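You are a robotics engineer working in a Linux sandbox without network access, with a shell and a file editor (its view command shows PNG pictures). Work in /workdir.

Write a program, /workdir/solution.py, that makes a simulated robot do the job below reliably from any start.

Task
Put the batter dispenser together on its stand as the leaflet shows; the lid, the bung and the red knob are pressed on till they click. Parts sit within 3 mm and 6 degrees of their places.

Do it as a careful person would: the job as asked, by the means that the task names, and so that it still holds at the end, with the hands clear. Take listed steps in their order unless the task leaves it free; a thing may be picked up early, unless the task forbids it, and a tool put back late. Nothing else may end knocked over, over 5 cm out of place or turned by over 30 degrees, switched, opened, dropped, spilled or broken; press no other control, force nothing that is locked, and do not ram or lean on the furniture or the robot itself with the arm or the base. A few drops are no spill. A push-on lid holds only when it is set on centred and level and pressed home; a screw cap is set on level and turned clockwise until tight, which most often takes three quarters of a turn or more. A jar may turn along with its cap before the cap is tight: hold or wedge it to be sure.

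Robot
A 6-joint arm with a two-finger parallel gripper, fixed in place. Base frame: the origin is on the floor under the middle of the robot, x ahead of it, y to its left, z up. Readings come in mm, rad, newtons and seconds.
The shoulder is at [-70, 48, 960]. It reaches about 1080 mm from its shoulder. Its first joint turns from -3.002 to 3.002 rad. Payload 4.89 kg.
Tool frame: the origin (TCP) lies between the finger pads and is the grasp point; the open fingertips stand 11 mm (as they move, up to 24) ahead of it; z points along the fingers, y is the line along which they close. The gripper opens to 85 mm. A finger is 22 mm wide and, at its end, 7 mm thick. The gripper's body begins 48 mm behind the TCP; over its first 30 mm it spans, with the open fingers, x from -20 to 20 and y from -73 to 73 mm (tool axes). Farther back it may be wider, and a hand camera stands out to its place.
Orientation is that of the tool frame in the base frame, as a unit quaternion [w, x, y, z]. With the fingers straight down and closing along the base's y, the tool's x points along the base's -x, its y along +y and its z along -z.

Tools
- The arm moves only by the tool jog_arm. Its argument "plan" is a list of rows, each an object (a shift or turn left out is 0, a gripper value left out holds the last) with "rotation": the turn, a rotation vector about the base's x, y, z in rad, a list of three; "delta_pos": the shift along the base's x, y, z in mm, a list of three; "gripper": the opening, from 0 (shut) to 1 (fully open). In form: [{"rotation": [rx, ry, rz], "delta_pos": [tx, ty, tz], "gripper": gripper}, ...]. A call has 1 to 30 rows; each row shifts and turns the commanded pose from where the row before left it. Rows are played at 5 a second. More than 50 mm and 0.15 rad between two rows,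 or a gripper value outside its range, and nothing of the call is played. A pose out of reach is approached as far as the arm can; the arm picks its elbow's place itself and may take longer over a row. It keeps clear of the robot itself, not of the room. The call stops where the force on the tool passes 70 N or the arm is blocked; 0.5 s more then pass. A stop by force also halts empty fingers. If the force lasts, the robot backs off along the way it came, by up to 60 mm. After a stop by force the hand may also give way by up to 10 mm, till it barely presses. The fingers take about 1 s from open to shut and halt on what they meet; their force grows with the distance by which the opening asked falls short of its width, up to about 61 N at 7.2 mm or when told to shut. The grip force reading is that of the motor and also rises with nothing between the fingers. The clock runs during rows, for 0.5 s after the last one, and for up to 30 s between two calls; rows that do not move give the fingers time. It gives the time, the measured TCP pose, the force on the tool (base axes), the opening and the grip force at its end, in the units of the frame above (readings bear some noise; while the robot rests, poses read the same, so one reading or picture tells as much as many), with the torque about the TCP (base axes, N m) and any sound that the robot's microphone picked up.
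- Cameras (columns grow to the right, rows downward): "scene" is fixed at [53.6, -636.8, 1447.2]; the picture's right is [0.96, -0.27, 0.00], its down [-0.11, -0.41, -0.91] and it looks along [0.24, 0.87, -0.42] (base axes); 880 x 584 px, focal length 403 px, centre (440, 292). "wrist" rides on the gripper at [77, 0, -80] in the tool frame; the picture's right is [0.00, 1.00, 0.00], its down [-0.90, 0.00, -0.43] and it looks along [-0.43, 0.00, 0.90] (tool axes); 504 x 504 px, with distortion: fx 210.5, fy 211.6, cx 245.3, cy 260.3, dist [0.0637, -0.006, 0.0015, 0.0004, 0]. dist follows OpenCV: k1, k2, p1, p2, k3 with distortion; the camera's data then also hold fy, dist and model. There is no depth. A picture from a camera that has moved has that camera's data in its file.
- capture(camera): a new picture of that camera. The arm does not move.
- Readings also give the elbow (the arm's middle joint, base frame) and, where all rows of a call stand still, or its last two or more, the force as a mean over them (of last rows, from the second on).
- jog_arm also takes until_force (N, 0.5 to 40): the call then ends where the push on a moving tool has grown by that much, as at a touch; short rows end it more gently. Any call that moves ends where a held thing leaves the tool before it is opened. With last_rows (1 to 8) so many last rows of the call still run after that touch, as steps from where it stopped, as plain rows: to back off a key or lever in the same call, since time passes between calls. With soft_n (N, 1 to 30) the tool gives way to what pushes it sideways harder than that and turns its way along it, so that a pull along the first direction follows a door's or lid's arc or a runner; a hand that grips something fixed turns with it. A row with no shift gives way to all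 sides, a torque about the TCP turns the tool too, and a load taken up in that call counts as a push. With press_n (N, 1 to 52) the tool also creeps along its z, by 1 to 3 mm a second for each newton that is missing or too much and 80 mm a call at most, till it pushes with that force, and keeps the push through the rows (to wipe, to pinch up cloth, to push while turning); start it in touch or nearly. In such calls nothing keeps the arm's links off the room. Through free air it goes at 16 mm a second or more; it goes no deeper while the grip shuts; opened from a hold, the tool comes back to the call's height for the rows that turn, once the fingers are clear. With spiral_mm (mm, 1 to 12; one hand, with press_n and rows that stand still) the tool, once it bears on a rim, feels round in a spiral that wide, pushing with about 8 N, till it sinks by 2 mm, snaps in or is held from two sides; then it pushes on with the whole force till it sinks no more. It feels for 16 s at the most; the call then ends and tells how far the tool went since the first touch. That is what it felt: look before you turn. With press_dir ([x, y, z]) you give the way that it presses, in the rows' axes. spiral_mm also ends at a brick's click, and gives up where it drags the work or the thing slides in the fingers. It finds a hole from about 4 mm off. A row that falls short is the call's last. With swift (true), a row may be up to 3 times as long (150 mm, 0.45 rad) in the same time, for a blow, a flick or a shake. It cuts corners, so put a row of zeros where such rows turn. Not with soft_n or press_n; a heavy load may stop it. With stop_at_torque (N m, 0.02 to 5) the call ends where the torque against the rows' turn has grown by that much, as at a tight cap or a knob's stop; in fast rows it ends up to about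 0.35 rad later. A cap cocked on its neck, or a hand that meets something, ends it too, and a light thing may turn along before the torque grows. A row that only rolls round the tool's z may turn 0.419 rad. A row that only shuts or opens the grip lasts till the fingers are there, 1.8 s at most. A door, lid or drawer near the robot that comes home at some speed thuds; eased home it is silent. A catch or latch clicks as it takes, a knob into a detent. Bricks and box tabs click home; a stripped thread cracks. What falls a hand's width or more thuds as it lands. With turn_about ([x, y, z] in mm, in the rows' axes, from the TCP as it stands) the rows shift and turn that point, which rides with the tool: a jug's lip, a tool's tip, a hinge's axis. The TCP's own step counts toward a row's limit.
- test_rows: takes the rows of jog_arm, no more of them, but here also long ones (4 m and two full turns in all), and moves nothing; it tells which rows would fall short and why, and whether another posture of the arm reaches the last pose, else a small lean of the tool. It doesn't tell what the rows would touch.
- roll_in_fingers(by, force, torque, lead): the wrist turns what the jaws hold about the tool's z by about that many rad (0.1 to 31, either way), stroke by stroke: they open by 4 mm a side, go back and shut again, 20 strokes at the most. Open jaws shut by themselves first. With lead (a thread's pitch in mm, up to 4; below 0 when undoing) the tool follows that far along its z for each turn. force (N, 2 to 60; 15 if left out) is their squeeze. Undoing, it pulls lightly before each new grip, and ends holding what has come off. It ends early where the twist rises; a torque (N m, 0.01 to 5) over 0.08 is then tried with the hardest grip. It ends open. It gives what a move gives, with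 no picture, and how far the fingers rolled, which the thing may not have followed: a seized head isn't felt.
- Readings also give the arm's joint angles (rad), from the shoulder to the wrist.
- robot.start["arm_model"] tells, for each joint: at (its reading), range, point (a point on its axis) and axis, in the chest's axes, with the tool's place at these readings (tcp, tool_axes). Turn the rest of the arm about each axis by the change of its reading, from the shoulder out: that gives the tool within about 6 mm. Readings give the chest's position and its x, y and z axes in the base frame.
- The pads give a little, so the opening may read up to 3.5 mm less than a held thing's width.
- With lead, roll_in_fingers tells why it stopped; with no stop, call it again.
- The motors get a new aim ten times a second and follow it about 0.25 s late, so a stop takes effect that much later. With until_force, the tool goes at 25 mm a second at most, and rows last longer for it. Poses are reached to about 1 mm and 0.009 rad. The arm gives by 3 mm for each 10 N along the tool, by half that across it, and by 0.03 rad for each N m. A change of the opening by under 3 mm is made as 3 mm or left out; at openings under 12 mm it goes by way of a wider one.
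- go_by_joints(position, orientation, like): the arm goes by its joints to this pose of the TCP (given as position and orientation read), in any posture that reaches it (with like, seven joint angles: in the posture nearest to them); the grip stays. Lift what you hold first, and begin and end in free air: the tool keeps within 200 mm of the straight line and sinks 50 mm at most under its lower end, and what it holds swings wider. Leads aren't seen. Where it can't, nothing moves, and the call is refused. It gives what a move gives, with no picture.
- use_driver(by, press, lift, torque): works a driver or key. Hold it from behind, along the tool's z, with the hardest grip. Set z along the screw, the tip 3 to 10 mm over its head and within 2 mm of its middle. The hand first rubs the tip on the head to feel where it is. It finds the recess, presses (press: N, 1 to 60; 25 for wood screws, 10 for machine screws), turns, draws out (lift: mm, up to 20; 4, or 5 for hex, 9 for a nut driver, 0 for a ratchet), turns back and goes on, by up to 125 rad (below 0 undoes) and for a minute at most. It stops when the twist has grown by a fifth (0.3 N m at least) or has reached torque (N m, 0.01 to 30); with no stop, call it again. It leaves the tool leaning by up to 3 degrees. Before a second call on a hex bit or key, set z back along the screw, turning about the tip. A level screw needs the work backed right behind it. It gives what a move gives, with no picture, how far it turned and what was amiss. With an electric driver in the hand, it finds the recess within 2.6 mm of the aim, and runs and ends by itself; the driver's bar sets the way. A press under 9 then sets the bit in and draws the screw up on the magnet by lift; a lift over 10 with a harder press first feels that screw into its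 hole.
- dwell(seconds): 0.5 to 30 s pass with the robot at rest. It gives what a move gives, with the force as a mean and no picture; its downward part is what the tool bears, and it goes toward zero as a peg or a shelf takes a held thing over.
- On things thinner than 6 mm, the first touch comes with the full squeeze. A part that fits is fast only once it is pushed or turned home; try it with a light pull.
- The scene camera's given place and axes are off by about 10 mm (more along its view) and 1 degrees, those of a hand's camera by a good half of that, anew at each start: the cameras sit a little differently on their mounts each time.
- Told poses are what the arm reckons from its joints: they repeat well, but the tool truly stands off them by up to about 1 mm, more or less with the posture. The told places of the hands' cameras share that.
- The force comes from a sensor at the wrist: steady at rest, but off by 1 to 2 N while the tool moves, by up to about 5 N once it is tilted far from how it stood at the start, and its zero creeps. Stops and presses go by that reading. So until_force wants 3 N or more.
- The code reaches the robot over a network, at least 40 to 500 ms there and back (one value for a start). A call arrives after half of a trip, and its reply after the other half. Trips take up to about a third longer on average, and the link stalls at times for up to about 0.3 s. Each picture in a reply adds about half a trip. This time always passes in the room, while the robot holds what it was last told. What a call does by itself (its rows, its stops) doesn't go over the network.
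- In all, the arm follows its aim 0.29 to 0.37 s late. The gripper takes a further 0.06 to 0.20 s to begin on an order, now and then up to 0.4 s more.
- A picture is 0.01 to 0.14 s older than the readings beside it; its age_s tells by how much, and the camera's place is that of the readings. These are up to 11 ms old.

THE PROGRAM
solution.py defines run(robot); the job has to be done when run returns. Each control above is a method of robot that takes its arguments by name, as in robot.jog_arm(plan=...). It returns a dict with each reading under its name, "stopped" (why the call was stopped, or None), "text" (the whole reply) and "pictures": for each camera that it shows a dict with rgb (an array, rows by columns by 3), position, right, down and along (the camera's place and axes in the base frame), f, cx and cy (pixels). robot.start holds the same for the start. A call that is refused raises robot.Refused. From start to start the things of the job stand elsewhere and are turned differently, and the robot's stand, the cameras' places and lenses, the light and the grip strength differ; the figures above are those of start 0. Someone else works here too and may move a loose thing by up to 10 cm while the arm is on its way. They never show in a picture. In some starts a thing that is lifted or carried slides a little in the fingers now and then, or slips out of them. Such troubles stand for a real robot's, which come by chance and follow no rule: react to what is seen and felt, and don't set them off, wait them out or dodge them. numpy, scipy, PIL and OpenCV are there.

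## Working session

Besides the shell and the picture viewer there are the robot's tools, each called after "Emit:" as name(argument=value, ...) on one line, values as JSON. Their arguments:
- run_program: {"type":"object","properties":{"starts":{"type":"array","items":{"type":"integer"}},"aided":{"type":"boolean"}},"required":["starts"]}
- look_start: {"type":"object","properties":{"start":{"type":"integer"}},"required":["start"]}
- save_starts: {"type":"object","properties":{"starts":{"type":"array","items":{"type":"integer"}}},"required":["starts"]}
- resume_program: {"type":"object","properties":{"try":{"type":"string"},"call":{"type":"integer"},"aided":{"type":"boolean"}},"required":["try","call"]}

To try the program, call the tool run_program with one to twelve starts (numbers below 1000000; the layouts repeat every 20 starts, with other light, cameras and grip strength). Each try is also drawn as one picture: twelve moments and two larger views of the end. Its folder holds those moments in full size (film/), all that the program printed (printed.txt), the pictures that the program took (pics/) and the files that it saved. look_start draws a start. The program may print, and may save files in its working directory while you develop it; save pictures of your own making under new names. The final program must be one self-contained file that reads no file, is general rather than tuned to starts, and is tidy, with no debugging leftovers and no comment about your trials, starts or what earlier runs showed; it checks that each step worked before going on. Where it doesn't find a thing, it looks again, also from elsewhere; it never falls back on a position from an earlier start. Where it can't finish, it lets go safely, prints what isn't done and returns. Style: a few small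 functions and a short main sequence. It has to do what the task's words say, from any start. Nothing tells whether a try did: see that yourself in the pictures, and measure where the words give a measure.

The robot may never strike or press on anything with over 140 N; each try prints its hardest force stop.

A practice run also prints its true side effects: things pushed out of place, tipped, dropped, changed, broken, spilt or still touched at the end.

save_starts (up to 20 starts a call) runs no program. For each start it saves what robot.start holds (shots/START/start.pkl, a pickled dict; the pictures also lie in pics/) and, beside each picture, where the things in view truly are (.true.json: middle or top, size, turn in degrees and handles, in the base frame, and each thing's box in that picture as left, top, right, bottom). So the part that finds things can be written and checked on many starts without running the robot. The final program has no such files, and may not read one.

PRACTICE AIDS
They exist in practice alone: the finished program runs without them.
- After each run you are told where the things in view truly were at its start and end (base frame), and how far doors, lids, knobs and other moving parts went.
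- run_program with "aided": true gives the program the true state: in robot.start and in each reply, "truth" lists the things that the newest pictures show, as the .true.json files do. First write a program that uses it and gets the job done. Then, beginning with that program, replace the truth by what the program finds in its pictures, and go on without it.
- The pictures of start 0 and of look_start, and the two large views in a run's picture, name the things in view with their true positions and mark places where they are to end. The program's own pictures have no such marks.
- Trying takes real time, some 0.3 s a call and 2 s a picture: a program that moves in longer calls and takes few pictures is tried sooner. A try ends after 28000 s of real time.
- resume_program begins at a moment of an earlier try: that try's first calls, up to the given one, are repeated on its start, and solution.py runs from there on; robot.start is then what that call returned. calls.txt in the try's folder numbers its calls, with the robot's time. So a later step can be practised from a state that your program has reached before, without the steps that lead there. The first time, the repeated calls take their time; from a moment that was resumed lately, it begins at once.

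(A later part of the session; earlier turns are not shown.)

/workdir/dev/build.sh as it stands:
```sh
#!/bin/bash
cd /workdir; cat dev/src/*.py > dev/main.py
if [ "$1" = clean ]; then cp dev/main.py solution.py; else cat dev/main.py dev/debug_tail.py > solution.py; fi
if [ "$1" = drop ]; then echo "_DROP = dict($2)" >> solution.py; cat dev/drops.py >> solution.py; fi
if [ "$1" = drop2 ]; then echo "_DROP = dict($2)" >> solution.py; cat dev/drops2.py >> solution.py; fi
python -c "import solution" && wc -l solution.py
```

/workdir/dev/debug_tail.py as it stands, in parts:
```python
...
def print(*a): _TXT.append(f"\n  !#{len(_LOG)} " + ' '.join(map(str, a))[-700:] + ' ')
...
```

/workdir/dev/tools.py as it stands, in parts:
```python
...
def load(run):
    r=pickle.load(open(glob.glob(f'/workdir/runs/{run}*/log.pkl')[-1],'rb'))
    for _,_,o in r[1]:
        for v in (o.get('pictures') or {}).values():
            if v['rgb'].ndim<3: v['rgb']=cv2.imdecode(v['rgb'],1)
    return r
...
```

Emit:
run_program(starts=[263,264,265,266,267,268,269,270,271,272,273,274], aided=false)

```text
start 263: the program ran to its end; ended at 871 s after 322 calls; force stops 0; side effects: none; picture: runs/035_start263/film.png
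truly, at the start (base frame, mm): dispenser stand middle [581.0, 535.0, 815.0], turned 121.0 degrees; batter hopper middle [429.0, 711.0, 814.0], turned -42.0 degrees; valve rod middle [387.0, 581.0, 834.0], turned -42.0 degrees; valve spring middle [619.0, 266.0, 764.0], turned -5.0 degrees; lifting bar middle [379.0, 642.0, 750.0], turned -41.0 degrees; hopper lid middle [781.0, 319.0, 759.0], turned 100.0 degrees; filler bung middle [686.0, 250.0, 755.0], turned -49.0 degrees; red rod knob middle [592.0, 334.0, 756.0], turned -76.0 degrees; grey prep board middle [400.0, 671.0, 789.0], turned -42.0 degrees
truly, at the end (base frame, mm): dispenser stand middle [581.0, 535.0, 815.0], turned 121.0 degrees; batter hopper middle [592.0, 541.0, 866.0], turned -68.0 degrees; lifting bar middle [592.0, 541.0, 964.0], turned 121.0 degrees; hopper lid middle [592.0, 541.0, 941.0], turned 121.0 degrees; filler bung middle [574.0, 570.0, 943.0], turned -168.0 degrees; red rod knob middle [592.0, 541.0, 985.0], turned -46.0 degrees; leaflet middle [775.0, 733.0, 868.0], turned -47.0 degrees; grey prep board middle [714.0, 347.0, 749.0], turned -49.0 degrees; grey prep board middle [400.0, 670.0, 789.0], turned -42.0 degrees
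The dispenser is put together.

start 264: the program ran to its end; ended at 1239 s after 387 calls; force stops 0; side effects: none; picture: runs/035_start264/film.png
truly, at the start (base frame, mm): dispenser stand middle [573.0, 500.0, 815.0], turned -40.0 degrees; batter hopper middle [439.0, 659.0, 814.0], turned -44.0 degrees; valve rod middle [392.0, 530.0, 834.0], turned -44.0 degrees; valve spring middle [682.0, 436.0, 743.0], turned 45.0 degrees; lifting bar middle [516.0, 607.0, 750.0], turned -124.0 degrees; hopper lid middle [713.0, 282.0, 759.0], turned 148.0 degrees; filler bung middle [597.0, 235.0, 755.0], turned 112.0 degrees; red rod knob middle [683.0, 156.0, 756.0], turned 14.0 degrees
truly, at the end (base frame, mm): dispenser stand middle [573.0, 500.0, 815.0], turned -40.0 degrees; batter hopper middle [566.0, 491.0, 866.0], turned 61.0 degrees; lifting bar middle [567.0, 491.0, 964.0], turned 140.0 degrees; hopper lid middle [566.0, 491.0, 941.0], turned -40.0 degrees; filler bung middle [592.0, 470.0, 943.0], turned -109.0 degrees; red rod knob middle [566.0, 491.0, 985.0], turned -160.0 degrees; leaflet middle [773.0, 619.0, 868.0], turned -44.0 degrees; grey prep board middle [408.0, 619.0, 789.0], turned -44.0 degrees; grey prep board middle [714.0, 290.0, 749.0], turned -45.0 degrees
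the spring is not where it was
The dispenser is put together.

start 265: the program ran to its end; ended at 1149 s after 380 calls; force stops 0; side effects: none; picture: runs/035_start265/film.png
truly, at the start (base frame, mm): dispenser stand middle [568.0, 490.0, 815.0], turned -53.0 degrees; batter hopper middle [409.0, 639.0, 814.0], turned -42.0 degrees; valve rod middle [365.0, 509.0, 834.0], turned -42.0 degrees; valve spring middle [707.0, 364.0, 764.0], turned -167.0 degrees; lifting bar middle [294.0, 568.0, 750.0], turned 28.0 degrees; hopper lid middle [831.0, 257.0, 758.0], turned -163.0 degrees; filler bung middle [636.0, 211.0, 755.0], turned -143.0 degrees; red rod knob middle [577.0, 383.0, 750.0], turned 109.0 degrees; grey prep board middle [379.0, 599.0, 789.0], turned -42.0 degrees
truly, at the end (base frame, mm): dispenser stand middle [568.0, 490.0, 815.0], turned -53.0 degrees; batter hopper middle [559.0, 483.0, 866.0], turned -34.0 degrees; lifting bar middle [559.0, 483.0, 964.0], turned -53.0 degrees; hopper lid middle [559.0, 483.0, 941.0], turned -58.0 degrees; filler bung middle [577.0, 454.0, 943.0], turned 89.0 degrees; red rod knob middle [560.0, 483.0, 985.0], turned 29.0 degrees; leaflet middle [758.0, 655.0, 868.0], turned -40.0 degrees; grey prep board middle [379.0, 599.0, 789.0], turned -42.0 degrees; grey prep board middle [723.0, 299.0, 749.0], turned -38.0 degrees
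the arm stopped on its way (stopped in row 18: the held thing left the tool; the commanded pose is now the measured one)
The dispenser is put together.

start 266: the program ran to its end; ended at 996 s after 361 calls; force stops 0; side effects: none; picture: runs/035_start266/film.png
truly, at the start (base frame, mm): dispenser stand middle [542.0, 515.0, 815.0], turned 140.0 degrees; batter hopper middle [392.0, 668.0, 814.0], turned -48.0 degrees; valve rod middle [335.0, 544.0, 834.0], turned -48.0 degrees; valve spring middle [598.0, 383.0, 764.0], turned 32.0 degrees; lifting bar middle [254.0, 587.0, 750.0], turned 93.0 degrees; hopper lid middle [680.0, 330.0, 759.0], turned 143.0 degrees; filler bung middle [593.0, 175.0, 747.0], turned -20.0 degrees; red rod knob middle [568.0, 258.0, 756.0], turned 67.0 degrees; grey prep board middle [358.0, 631.0, 789.0], turned -48.0 degrees
truly, at the end (base frame, mm): dispenser stand middle [542.0, 515.0, 815.0], turned 140.0 degrees; batter hopper middle [550.0, 523.0, 866.0], turned 53.0 degrees; lifting bar middle [550.0, 523.0, 964.0], turned -41.0 degrees; hopper lid middle [550.0, 523.0, 941.0], turned 140.0 degrees; filler bung middle [524.0, 545.0, 943.0], turned 135.0 degrees; red rod knob middle [550.0, 523.0, 985.0], turned -107.0 degrees; leaflet middle [760.0, 752.0, 868.0], turned -41.0 degrees; grey prep board middle [358.0, 632.0, 789.0], turned -48.0 degrees; grey prep board middle [679.0, 325.0, 749.0], turned -45.0 degrees
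the lid is not where it was
The dispenser is put together.

start 267: the program ran to its end; ended at 921 s after 346 calls; force stops 0; side effects: none; picture: runs/035_start267/film.png
truly, at the start (base frame, mm): dispenser stand middle [591.0, 522.0, 815.0], turned -47.0 degrees; batter hopper middle [440.0, 704.0, 814.0], turned -51.0 degrees; valve rod middle [378.0, 582.0, 834.0], turned -51.0 degrees; valve spring middle [679.0, 223.0, 764.0], turned -121.0 degrees; lifting bar middle [247.0, 670.0, 750.0], turned -58.0 degrees; hopper lid middle [754.0, 425.0, 759.0], turned -90.0 degrees; filler bung middle [585.0, 351.0, 755.0], turned 99.0 degrees; red rod knob middle [853.0, 251.0, 749.0], turned -108.0 degrees
truly, at the end (base frame, mm): dispenser stand middle [591.0, 522.0, 815.0], turned -47.0 degrees; batter hopper middle [582.0, 514.0, 866.0], turned -38.0 degrees; lifting bar middle [582.0, 514.0, 964.0], turned -47.0 degrees; hopper lid middle [582.0, 514.0, 941.0], turned -47.0 degrees; filler bung middle [605.0, 490.0, 943.0], turned -127.0 degrees; red rod knob middle [582.0, 514.0, 985.0], turned -83.0 degrees; grey prep board middle [714.0, 361.0, 749.0], turned -45.0 degrees; leaflet middle [754.0, 795.0, 868.0], turned -58.0 degrees; grey prep board middle [404.0, 670.0, 789.0], turned -51.0 degrees
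the bung is not where it was
The dispenser is put together.

start 268: the program ran to its end; ended at 913 s after 317 calls; force stops 0; side effects: none; picture: runs/035_start268/film.png
truly, at the start (base frame, mm): dispenser stand middle [475.0, 577.0, 815.0], turned -52.0 degrees; batter hopper middle [322.0, 753.0, 814.0], turned -45.0 degrees; valve rod middle [272.0, 626.0, 834.0], turned -45.0 degrees; valve spring middle [579.0, 345.0, 764.0], turned -92.0 degrees; lifting bar middle [347.0, 618.0, 746.0], turned -135.0 degrees; hopper lid middle [725.0, 384.0, 759.0], turned -167.0 degrees; filler bung middle [611.0, 274.0, 755.0], turned 143.0 degrees; red rod knob middle [549.0, 299.0, 756.0], turned -172.0 degrees; grey prep board middle [290.0, 714.0, 789.0], turned -45.0 degrees
truly, at the end (base frame, mm): dispenser stand middle [475.0, 577.0, 815.0], turned -52.0 degrees; batter hopper middle [466.0, 571.0, 866.0], turned 107.0 degrees; lifting bar middle [466.0, 571.0, 964.0], turned -52.0 degrees; hopper lid middle [466.0, 571.0, 941.0], turned -52.0 degrees; filler bung middle [487.0, 544.0, 943.0], turned 31.0 degrees; red rod knob middle [466.0, 571.0, 985.0], turned -60.0 degrees; grey prep board middle [624.0, 407.0, 749.0], turned -50.0 degrees; grey prep board middle [290.0, 715.0, 789.0], turned -45.0 degrees; leaflet middle [701.0, 814.0, 868.0], turned -47.0 degrees
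The dispenser is put together.

start 269: the program ran to its end; ended at 977 s after 340 calls; force stops 0; side effects: none; picture: runs/035_start269/film.png
truly, at the start (base frame, mm): dispenser stand middle [525.0, 527.0, 815.0], turned -46.0 degrees; batter hopper middle [392.0, 684.0, 814.0], turned -43.0 degrees; valve rod middle [347.0, 555.0, 834.0], turned -43.0 degrees; valve spring middle [705.0, 271.0, 764.0], turned 13.0 degrees; lifting bar middle [226.0, 612.0, 750.0], turned -1.0 degrees; hopper lid middle [657.0, 429.0, 759.0], turned -39.0 degrees; filler bung middle [645.0, 184.0, 755.0], turned 80.0 degrees; red rod knob middle [773.0, 230.0, 749.0], turned 177.0 degrees; grey prep board middle [362.0, 644.0, 789.0], turned -43.0 degrees
truly, at the end (base frame, mm): dispenser stand middle [525.0, 527.0, 815.0], turned -46.0 degrees; batter hopper middle [516.0, 519.0, 866.0], turned -35.0 degrees; lifting bar middle [517.0, 519.0, 964.0], turned -46.0 degrees; hopper lid middle [516.0, 519.0, 941.0], turned -46.0 degrees; filler bung middle [540.0, 495.0, 943.0], turned -146.0 degrees; red rod knob middle [517.0, 519.0, 985.0], turned 46.0 degrees; leaflet middle [721.0, 715.0, 868.0], turned -52.0 degrees; grey prep board middle [362.0, 644.0, 789.0], turned -43.0 degrees; grey prep board middle [670.0, 326.0, 749.0], turned -38.0 degrees
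The dispenser is put together.

start 270: the program ran to its end; ended at 1228 s after 382 calls; force stops 0; side effects: none; picture: runs/035_start270/film.png
truly, at the start (base frame, mm): dispenser stand middle [429.0, 625.0, 815.0], turned -41.0 degrees; batter hopper middle [151.0, 748.0, 808.0], turned 168.0 degrees; valve rod middle [261.0, 679.0, 834.0], turned -43.0 degrees; valve spring middle [625.0, 561.0, 764.0], turned -60.0 degrees; lifting bar middle [264.0, 897.0, 750.0], turned -139.0 degrees; hopper lid middle [669.0, 373.0, 758.0], turned 104.0 degrees; filler bung middle [515.0, 380.0, 755.0], turned 171.0 degrees; red rod knob middle [513.0, 578.0, 749.0], turned 92.0 degrees; grey prep board middle [275.0, 768.0, 789.0], turned -43.0 degrees
truly, at the end (base frame, mm): dispenser stand middle [429.0, 625.0, 815.0], turned -41.0 degrees; batter hopper middle [423.0, 617.0, 866.0], turned 18.0 degrees; lifting bar middle [422.0, 617.0, 964.0], turned 139.0 degrees; hopper lid middle [423.0, 617.0, 941.0], turned -41.0 degrees; filler bung middle [448.0, 594.0, 943.0], turned -126.0 degrees; red rod knob middle [422.0, 617.0, 985.0], turned 85.0 degrees; leaflet middle [644.0, 783.0, 868.0], turned -41.0 degrees; grey prep board middle [275.0, 768.0, 789.0], turned -43.0 degrees; grey prep board middle [573.0, 431.0, 749.0], turned -45.0 degrees
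The dispenser is put together.

start 271: the program ran to its end; ended at 897 s after 302 calls; force stops 0; side effects: none; picture: runs/035_start271/film.png
truly, at the start (base frame, mm): dispenser stand middle [513.0, 486.0, 815.0], turned -130.0 degrees; batter hopper middle [330.0, 637.0, 814.0], turned -39.0 degrees; valve rod middle [295.0, 505.0, 834.0], turned -39.0 degrees; valve spring middle [588.0, 337.0, 764.0], turned 123.0 degrees; lifting bar middle [178.0, 560.0, 750.0], turned -76.0 degrees; hopper lid middle [720.0, 234.0, 759.0], turned -47.0 degrees; filler bung middle [656.0, 299.0, 755.0], turned 105.0 degrees; red rod knob middle [622.0, 375.0, 756.0], turned 116.0 degrees; grey prep board middle [635.0, 281.0, 749.0], turned -44.0 degrees; grey prep board middle [303.0, 595.0, 789.0], turned -39.0 degrees
truly, at the end (base frame, mm): dispenser stand middle [513.0, 486.0, 815.0], turned -130.0 degrees; batter hopper middle [504.0, 494.0, 866.0], turned -146.0 degrees; lifting bar middle [504.0, 495.0, 964.0], turned -130.0 degrees; hopper lid middle [504.0, 494.0, 941.0], turned -129.0 degrees; filler bung middle [483.0, 468.0, 943.0], turned -69.0 degrees; red rod knob middle [504.0, 495.0, 985.0], turned 151.0 degrees; leaflet middle [742.0, 710.0, 868.0], turned -62.0 degrees; grey prep board middle [303.0, 595.0, 789.0], turned -39.0 degrees; grey prep board middle [635.0, 281.0, 749.0], turned -44.0 degrees
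The dispenser is put together.

start 272: the program ran to its end; ended at 823 s after 297 calls; force stops 0; side effects: none; picture: runs/035_start272/film.png
truly, at the start (base frame, mm): dispenser stand middle [489.0, 679.0, 815.0], turned -47.0 degrees; batter hopper middle [333.0, 814.0, 814.0], turned -46.0 degrees; valve rod middle [282.0, 688.0, 834.0], turned -46.0 degrees; valve spring middle [480.0, 464.0, 764.0], turned 124.0 degrees; lifting bar middle [224.0, 658.0, 748.0], turned 163.0 degrees; hopper lid middle [617.0, 530.0, 759.0], turned -25.0 degrees; filler bung middle [642.0, 397.0, 755.0], turned -116.0 degrees; red rod knob middle [541.0, 357.0, 756.0], turned 65.0 degrees
truly, at the end (base frame, mm): dispenser stand middle [489.0, 679.0, 815.0], turned -47.0 degrees; batter hopper middle [481.0, 671.0, 866.0], turned -136.0 degrees; lifting bar middle [481.0, 672.0, 964.0], turned -46.0 degrees; hopper lid middle [481.0, 671.0, 941.0], turned -46.0 degrees; filler bung middle [504.0, 647.0, 943.0], turned 63.0 degrees; red rod knob middle [482.0, 672.0, 985.0], turned -177.0 degrees; leaflet middle [618.0, 892.0, 868.0], turned -33.0 degrees; grey prep board middle [301.0, 775.0, 789.0], turned -46.0 degrees; grey prep board middle [603.0, 462.0, 749.0], turned -52.0 degrees
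The dispenser is put together.

start 273: the program ran to its end; ended at 1144 s after 420 calls; force stops 0; side effects: none; picture: runs/035_start273/film.png
truly, at the start (base frame, mm): dispenser stand middle [499.0, 621.0, 815.0], turned -46.0 degrees; batter hopper middle [348.0, 782.0, 814.0], turned -41.0 degrees; valve rod middle [307.0, 652.0, 834.0], turned -41.0 degrees; valve spring middle [538.0, 465.0, 764.0], turned -54.0 degrees; lifting bar middle [249.0, 683.0, 750.0], turned 14.0 degrees; hopper lid middle [725.0, 442.0, 759.0], turned -51.0 degrees; filler bung middle [579.0, 386.0, 755.0], turned -49.0 degrees; red rod knob middle [714.0, 277.0, 749.0], turned -178.0 degrees
truly, at the end (base frame, mm): dispenser stand middle [499.0, 621.0, 815.0], turned -46.0 degrees; batter hopper middle [490.0, 614.0, 866.0], turned -71.0 degrees; lifting bar middle [491.0, 614.0, 964.0], turned 134.0 degrees; hopper lid middle [490.0, 614.0, 941.0], turned -46.0 degrees; filler bung middle [514.0, 589.0, 943.0], turned 10.0 degrees; red rod knob middle [491.0, 614.0, 985.0], turned -41.0 degrees; leaflet middle [658.0, 827.0, 868.0], turned -41.0 degrees; grey prep board middle [318.0, 739.0, 789.0], turned -41.0 degrees; grey prep board middle [641.0, 441.0, 749.0], turned -43.0 degrees
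the hopper slipped out
the rod slipped out
the arm stopped on its way (stopped in row 4: the held thing left the tool; the commanded pose is now the measured one)
The dispenser is put together.

start 274: the program ran to its end; ended at 1053 s after 379 calls; force stops 0; side effects: none; picture: runs/035_start274/film.png
truly, at the start (base frame, mm): dispenser stand middle [528.0, 435.0, 815.0], turned -51.0 degrees; batter hopper middle [392.0, 612.0, 814.0], turned -45.0 degrees; valve rod middle [343.0, 484.0, 834.0], turned -45.0 degrees; valve spring middle [678.0, 167.0, 764.0], turned -106.0 degrees; lifting bar middle [414.0, 489.0, 750.0], turned 60.0 degrees; hopper lid middle [798.0, 246.0, 759.0], turned -97.0 degrees; filler bung middle [559.0, 246.0, 755.0], turned 111.0 degrees; red rod knob middle [559.0, 288.0, 748.0], turned 155.0 degrees; grey prep board middle [361.0, 573.0, 789.0], turned -45.0 degrees
truly, at the end (base frame, mm): dispenser stand middle [528.0, 435.0, 815.0], turned -51.0 degrees; batter hopper middle [518.0, 428.0, 866.0], turned 40.0 degrees; lifting bar middle [518.0, 429.0, 964.0], turned 130.0 degrees; hopper lid middle [518.0, 428.0, 941.0], turned -51.0 degrees; filler bung middle [540.0, 402.0, 943.0], turned -120.0 degrees; red rod knob middle [519.0, 429.0, 985.0], turned 90.0 degrees; leaflet middle [707.0, 661.0, 868.0], turned -37.0 degrees; grey prep board middle [361.0, 573.0, 789.0], turned -45.0 degrees; grey prep board middle [706.0, 247.0, 749.0], turned -48.0 degrees
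the arm stopped on its way (stopped in row 3: the held thing left the tool; the commanded pose is now the measured one)
the arm stopped on its way (stopped in row 17: the held thing left the tool; the commanded pose is now the measured one)
the lid slipped out
The dispenser is put together.
```

View /workdir/runs/035_start265/film.png

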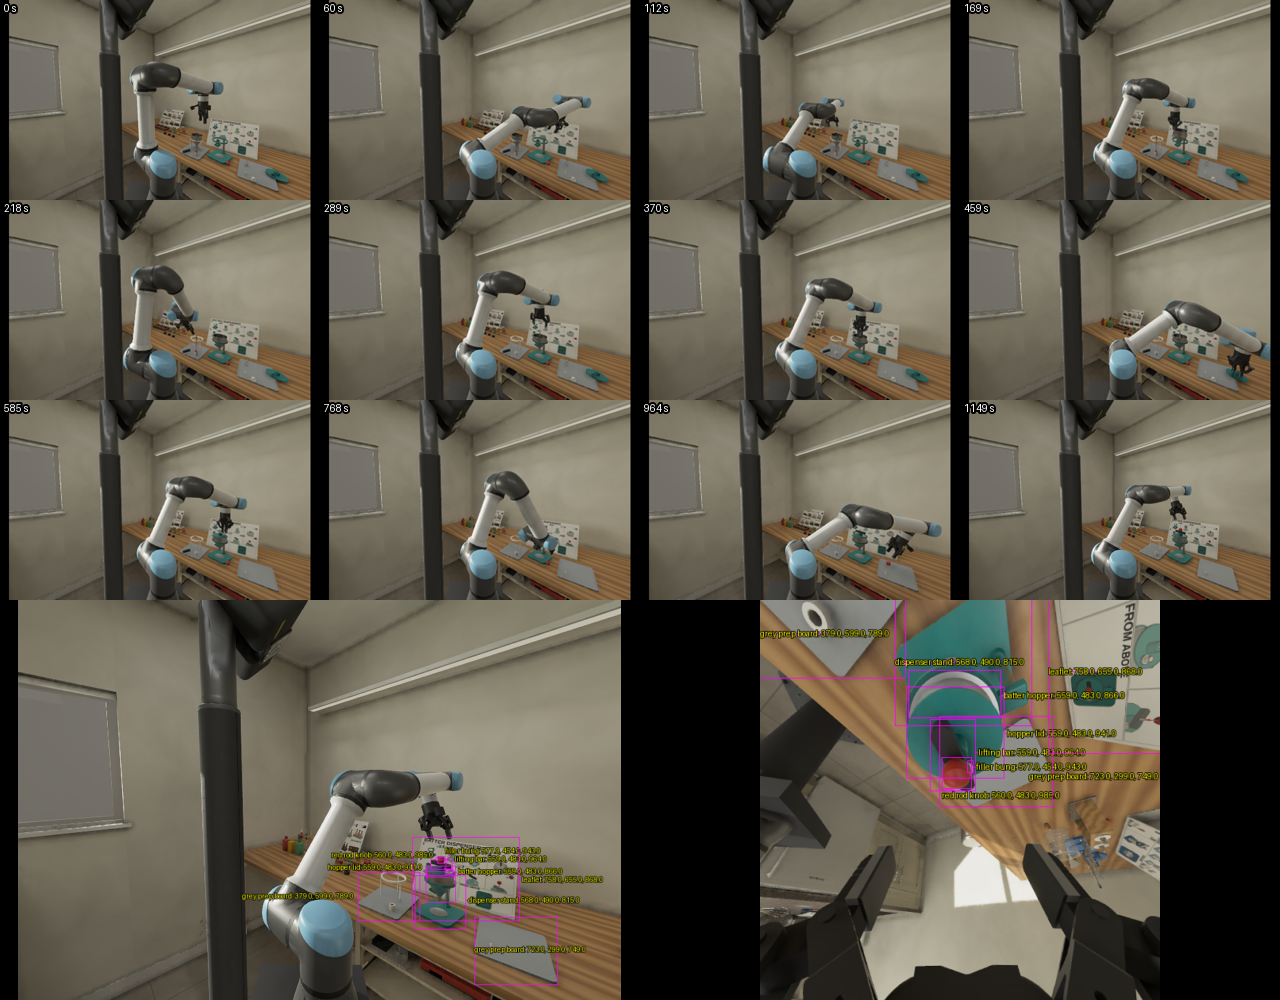

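```bash
cd /workdir && cp solution.py dev/solution_035.py && ls runs/035_start265 && ls runs/035_start265/pics | wc -l && sed -n 130,215p runs/035_start265/calls.txt | cut -c1-210; cat dev/debug_tail.py | head -120
```

```text
calls.txt
film
film.png
pics
printed.txt
solution.py
208
130 412.4 s capture
131 414.5 s jog_arm
132 417.8 s jog_arm
133 424.1 s jog_arm
134 424.3 s capture
135 429.0 s jog_arm
136 429.3 s capture
137 435.2 s jog_arm
138 435.4 s capture
139 440.4 s jog_arm
140 440.6 s capture
141 450.0 s jog_arm
142 451.9 s jog_arm
143 453.2 s jog_arm
144 453.5 s capture
145 457.3 s jog_arm
146 459.2 s jog_arm
147 461.3 s jog_arm
148 461.6 s capture
149 467.8 s jog_arm
150 470.8 s jog_arm
151 473.3 s jog_arm
152 476.4 s jog_arm
153 476.7 s capture
154 478.2 s capture
155 479.9 s jog_arm
156 485.6 s jog_arm
157 487.4 s jog_arm
158 489.0 s jog_arm
159 490.6 s jog_arm
160 491.8 s jog_arm
161 493.5 s jog_arm
162 495.6 s jog_arm
163 497.4 s jog_arm
164 500.9 s jog_arm
165 502.8 s jog_arm
166 503.0 s capture
167 509.6 s jog_arm
168 509.8 s capture
169 517.1 s jog_arm
170 517.3 s capture
171 521.4 s jog_arm
172 525.9 s jog_arm
173 526.1 s capture
174 531.3 s jog_arm
175 531.6 s capture
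176 537.6 s jog_arm
177 537.9 s capture
178 543.3 s jog_arm
179 543.5 s capture
180 553.3 s jog_arm
181 557.4 s jog_arm
182 559.5 s jog_arm
183 560.8 s jog_arm
184 561.0 s capture
185 564.9 s jog_arm
186 566.8 s jog_arm
187 568.0 s jog_arm
188 573.6 s jog_arm
189 577.0 s jog_arm
190 581.7 s jog_arm
191 584.7 s jog_arm
192 585.0 s capture
193 586.6 s jog_arm
194 589.2 s jog_arm
195 590.9 s jog_arm
196 592.6 s jog_arm
197 593.9 s jog_arm
198 595.2 s jog_arm
199 596.8 s jog_arm
200 598.3 s jog_arm
201 600.7 s jog_arm
202 605.5 s jog_arm
203 607.6 s jog_arm
204 609.3 s jog_arm
205 609.6 s capture
206 616.2 s jog_arm
207 616.4 s capture
208 623.4 s jog_arm
209 623.6 s capture
210 625.6 s jog_arm
211 628.7 s jog_arm
212 637.6 s jog_arm
213 637.8 s capture
214 639.9 s jog_arm
215 644.6 s jog_arm


# ======== development only ========
import pickle as _pk, time as _time, traceback as _tb
_LOG, _EV, _TXT, _print, _M = [], [], [], print, []
def print(*a): _TXT.append(f"\n  !#{len(_LOG)} " + ' '.join(map(str, a))[-700:] + ' ')
def _say(t): _TXT.append(t + ' ')
class _Rec:
    def __init__(s, r): s.r, s.start, s.Refused, s.t, s.truth = r, r.start, r.Refused, 0, {}
    def __getattr__(s, n):
        def call(**k):
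            o = getattr(s.r, n)(**k); _LOG.append((n, k, {a: b for a, b in o.items() if a != 'text'})); s.t = o.get('time', s.t)
            if o.get('heard'): _say(f"<{o['heard']}>")
            if 'press_n' in k: _say(f"<spiral #{len(_LOG)}>")
            if o.get('stopped') and 'until_force' not in k: _say(f"<#{len(_LOG)} {o['stopped'][:50]}>")
            if 'truth' in o: s.truth = {x['name'].split()[-1]: x for x in o['truth'] if 'crank' not in x['name']}
            return o
        return call
def _err(job, sh):
    t, T = job.arm.robot.truth.get(sh.name), job.scene.get(sh)
    if T is None: return 'none'
    return f"t{tilt(T):.0f}" + (f"/{t['tilt']} e{norm(sh.centre(T) - t['centre']):.1f}" if t else '')
def _wrap(name):
    f = getattr(Job, name)
    def g(self, *a, **k):
        n0 = len(_LOG); sh = a[0] if a and isinstance(a[0], Shape) else self.part; _M.clear()
        if name == 'assemble': _say(f"\n{sh.name}#{n0}:")
        if name == 'pick': _say(f"P({tilt(a[1].part):.0f} L{lean(a[1].tool):.0f} w{a[1].width:.0f}+{a[1].opening - a[1].width:.0f})")
        if name == 'set_down': _say(f"D({tilt(a[0] @ self.held):.0f} L{lean(a[0]):.0f})")
        if name == 'review': _say('review')
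        if name == 'push_out': _say('PUSH')
        try: r = f(self, *a, **k)
        finally:
            _EV.append(dict(name=name, shape=sh and sh.name, n0=n0, n1=len(_LOG), mount=self.arm.mount, held=self.held, gripped=self.gripped, part=self.part and self.part.name, tool=self.arm.tool,
                            scene={s.name: T for s, T in self.scene.items()}, bounds={s.name: T for s, T in self.bounds.items()}, area=np.packbits(self.area), done=[s.name for s in self.done]))
        best = max([m for n, m in _M if sh and n == sh.name] + [0])
        if name == 'locate': _say(f"loc({_err(self, sh)} m{best}" + (f" @{sh.centre(inv(self.scene[STAND]) @ self.scene[sh]).round().astype(int).tolist()})".replace(', ', ',') if sh in self.scene and 'review ' in _TXT[-3:] else ')'))
        if name == 'spot' and (not r or best < 33): _say(f"spot({sh.name} m{best})")
        if name == 'inspect': _say(f"insp({'ok' if r else 'BAD'} {_err(self, sh)} m{best} {(inv(self.seat(sh)) @ sh.centre(self.scene[sh]).tolist().__add__([1]))[:3].__sub__(sh.middle).round(1)}" + (f" y{bearing((inv(self.seat(sh)) @ self.scene[sh])[:3, 0]):.0f})" if sh in SPINS else ')'))
        if name == 'check_hold':
            d = sh.centre(self.held) - sh.centre(self.gripped); t = self.arm.robot.truth.get(sh.name)
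            e = norm(sh.centre(self.arm.tool @ self.held) - t['centre']) if t else 0
            if best: _say(f"h{best}" + (f"(slid {norm(d):.1f} e{e:.1f})" if norm(d) > 1.5 or e > 1.5 else ''))
        if name == 'lower': _say(f"low({'' if r else 'NO '}{self.arm.tool[2, 3] - a[1][2, 3]:.1f})")
        return r
    setattr(Job, name, g)
def _merit(name):
    f = globals()[name]
    def g(*a, **k):
        n = len(_M); r = f(*a, **k); del _M[n:]; _M.append((a[0].name, round(r[1] * 100))); return r
    globals()[name] = g
for _n in ('fit_edges', 'fit', 'refit', 'search'): _merit(_n)
for _n in ('locate', 'inspect', 'spot', 'calibrate', 'check_hold', 'pick', 'insert', 'lower', 'set_down', 'review', 'push_out', 'assemble'): _wrap(_n)
_run = run
def run(robot):
    rec = _Rec(robot)
    try: _run(rec)
    except Exception: print(_tb.format_exc())
    for _, _, o in _LOG:
        o['pictures'] = {k: dict(v, rgb=cv2.imencode('.jpg', v['rgb'], [1, 97, cv2.IMWRITE_JPEG_SAMPLING_FACTOR, cv2.IMWRITE_JPEG_SAMPLING_FACTOR_444])[1]) for k, v in (o.get('pictures') or {}).items() if k == 'wrist'}
    _pk.dump((robot.start, _LOG, _EV), open('log.pkl', 'wb'))
    _say(f't={rec.t} cpu={_time.process_time():.0f}')
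    open('dbg.txt', 'w').write(''.join(_TXT) + '\n'); _print(_TXT[-2].strip()[-200:])
```

```bash
cd /workdir && dev/build.sh && ls runs/035_start265/pics | sed -n 80,110p | tr '\n' ' '; ls tmp | head -50
```

```text
1423 solution.py
137_wrist.png 147_wrist.json 147_wrist.png 152_wrist.json 152_wrist.png 157_wrist.json 157_wrist.png 161_wrist.json 161_wrist.png 163_wrist.json 163_wrist.png 166_wrist.json 166_wrist.png 168_wrist.json 168_wrist.png 172_wrist.json 172_wrist.png 177_wrist.json 177_wrist.png 182_wrist.json 182_wrist.png 183_wrist.json 183_wrist.png 196_wrist.json 196_wrist.png 198_wrist.json 198_wrist.png 201_wrist.json 201_wrist.png 204_wrist.json 204_wrist.png # Notes (dev)
run 031: 17/19 bar drops recovered; slide never executed in sim yet
run 032 = forced push test (dev/force_push.py appended)
run 032: push & drag work in sim. natural fails: 224 bung slipped in regrasp carry -> floor; 226 lying rod not found
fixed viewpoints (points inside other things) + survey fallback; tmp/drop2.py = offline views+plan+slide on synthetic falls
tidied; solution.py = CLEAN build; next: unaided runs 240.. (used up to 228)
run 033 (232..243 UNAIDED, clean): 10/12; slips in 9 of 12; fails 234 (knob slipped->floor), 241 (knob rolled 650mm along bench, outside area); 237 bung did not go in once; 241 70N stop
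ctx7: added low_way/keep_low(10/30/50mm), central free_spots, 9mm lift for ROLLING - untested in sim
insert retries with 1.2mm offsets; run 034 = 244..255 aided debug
a.py
a.txt
a2.py
a3.py
a4.py
all.png
b.py
b.txt
b2.py
b3.py
c.py
c2.py
cache.py
cases.pkl
cases.py
cases2.py
d.py
dr.py
drop.py
drop2.py
e.py
exp1.py
h.pkl
h.py
h2.py
k.py
kc
kc.py
ke.py
kn.py
kn2.py
l.py
mv.py
o.png
outA.txt
outB.txt
p.py
plan.py
prof
q.py
r.py
r2.py
rod.py
rod2.py
routes.pkl
s20.png
s21.png
s22.png
s23.png
s24.png
```

Emit:
run_program(starts=[265], aided=true)

```text
start 265: the program ran to its end; ended at 1309 s after 414 calls; force stops 0; side effects: none; picture: runs/036_start265/film.png
truly, at the start (base frame, mm): dispenser stand middle [568.0, 490.0, 815.0], turned -53.0 degrees; batter hopper middle [409.0, 639.0, 814.0], turned -42.0 degrees; valve rod middle [365.0, 509.0, 834.0], turned -42.0 degrees; valve spring middle [707.0, 364.0, 764.0], turned -167.0 degrees; lifting bar middle [294.0, 568.0, 750.0], turned 28.0 degrees; hopper lid middle [831.0, 257.0, 758.0], turned -163.0 degrees; filler bung middle [636.0, 211.0, 755.0], turned -143.0 degrees; red rod knob middle [577.0, 383.0, 750.0], turned 109.0 degrees; grey prep board middle [379.0, 599.0, 789.0], turned -42.0 degrees
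truly, at the end (base frame, mm): dispenser stand middle [568.0, 490.0, 815.0], turned -53.0 degrees; batter hopper middle [559.0, 484.0, 866.0], turned -142.0 degrees; lifting bar middle [559.0, 484.0, 964.0], turned -53.0 degrees; hopper lid middle [559.0, 484.0, 941.0], turned -53.0 degrees; filler bung middle [579.0, 457.0, 943.0], turned -14.0 degrees; red rod knob middle [559.0, 484.0, 985.0], turned 79.0 degrees; leaflet middle [758.0, 655.0, 868.0], turned -40.0 degrees; grey prep board middle [379.0, 599.0, 789.0], turned -42.0 degrees; grey prep board middle [723.0, 299.0, 749.0], turned -38.0 degrees
!#414 The dispenser is put together.
```

```bash
cd /workdir && dev/build.sh clean >/dev/null; cut -c1-420 runs/036_start265/dbg.txt; python - <<'E'
import json,glob
fs=sorted(glob.glob('runs/035_start265/pics/*_wrist.json'))
for f in fs[38:52]:
    j=json.load(open(f)); print(f[-14:], [round(x) for x in j['position']], [round(x,2) for x in j['along']])
print(j.keys())
E
grep -h -o "^lid#.*" runs/0{29,34}_start*/dbg.txt | grep -o " y[-0-9]*)" | tr '\n' ' '
```

```text
hopper#21: loc(t0/0 e0.9 m64) P(0 L0 w3+14) h65 <#40 stopped in row 3: the held thing left the tool; th> 
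  !#40 the arm stopped on its way (stopped in row 3: the held thing left the tool; the commanded pose is now the measured one) review loc(t16/16 e0.6 m65 @[-202,-36,86]) P(16 L8 w3+14) h62(slid 3.7 e0.4) h59(slid 3.5 e1.2) low(-0.8) insp(ok t0/0 e0.3 m67 [ 0.3  0.3 -1. ]) 
rod#126: loc(t0/0 e0.7 m74) P(0 L0 w8+14) h71 h65 low(0.5) insp(ok t0/0 e1.0 m59 [ 1.2  0.  -0.1]) 
spring#160: loc(t0/0 e0.6 m78) P(0 L0 w16+14) low(-0.5) insp(ok t1/0 e1.0 m52 [ 0.3 -0.6 -0.2]) 
lid#201: loc(t8/8 e1.3 m70) P(8 L7 w27+14) h60(slid 0.7 e2.0) h59(slid 0.2 e1.9) <snap> low(0.6) insp(ok t0/0 e1.0 m70 [-0.4  0.7 -0. ] y-0) 
bung#241: loc(t0/0 e0.7 m66) P(0 L0 w16+14) <snap> low(-2.4) insp(ok t1/0 e1.3 m69 [-0.3  0.3  0. ]) 
bar#280: loc(t0/0 e0.8 m81) P(0 L0 w20+14) h61 h48(slid 1.2 e2.2) low(0.9) insp(ok t0/0 e1.2 m73 [-0.3  0.5 -0. ] y-180) 
knob#320: loc(t115/114 e0.7 m63) P(115 L16 w28+14) D(78 L21) loc(t78/78 e1.6 m66) P(78 L41 w28+14) D(0 L37) loc(t0/0 e1.2 m69) P(0 L0 w28+14) <snap> low(-4.2) insp(ok t0/0 e1.2 m80 [-0.6  0.9  0.2]) 
  !#414 The dispenser is put together. t=1309.0 cpu=359 
137_wrist.json [497, 436, 1130] [0.34, 0.26, -0.9]
147_wrist.json [670, 452, 1024] [-0.77, 0.22, -0.6]
152_wrist.json [476, 401, 1024] [0.57, 0.56, -0.6]
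157_wrist.json [530, 595, 1025] [0.19, -0.77, -0.6]
161_wrist.json [846, 414, 909] [-0.09, -0.79, -0.6]
163_wrist.json [691, 329, 909] [0.71, -0.35, -0.61]
166_wrist.json [760, 121, 908] [0.36, 0.71, -0.6]
168_wrist.json [920, 214, 946] [-0.53, 0.26, -0.81]
172_wrist.json [762, 224, 903] [0.38, 0.23, -0.89]
177_wrist.json [761, 224, 903] [0.38, 0.22, -0.9]
182_wrist.json [609, 416, 1103] [-0.3, 0.41, -0.86]
183_wrist.json [609, 416, 1103] [-0.3, 0.41, -0.86]
196_wrist.json [708, 440, 1097] [-0.77, 0.22, -0.6]
198_wrist.json [449, 375, 1098] [0.57, 0.56, -0.6]
dict_keys(['position', 'right', 'down', 'along', 'f', 'cx', 'cy', 'fy', 'dist', 'model', 'age_s'])
 y0)  y-0)  y-0)  y0)  y-0)  y0)  y0)  y0)  y0)  y-0)  y-0)  y1)  y-0)  y-0)  y-0)  y-0)  y-0)  y-0)  y0)  y-0)  y-0)  y-0)  y0) 
```

```bash
cd /workdir && python - <<'E'
import cv2, numpy as np
ims=[cv2.imread(f'runs/035_start265/pics/{n}_wrist.png') for n in (172,177,182,183)]
ims=[cv2.resize(i[110:410,100:400],None,fx=2,fy=2,interpolation=cv2.INTER_CUBIC) for i in ims]
cv2.imwrite('tmp/o.png',np.vstack([np.hstack(ims[:2]),np.hstack(ims[2:])]))
E
```

```text
(no output)
```

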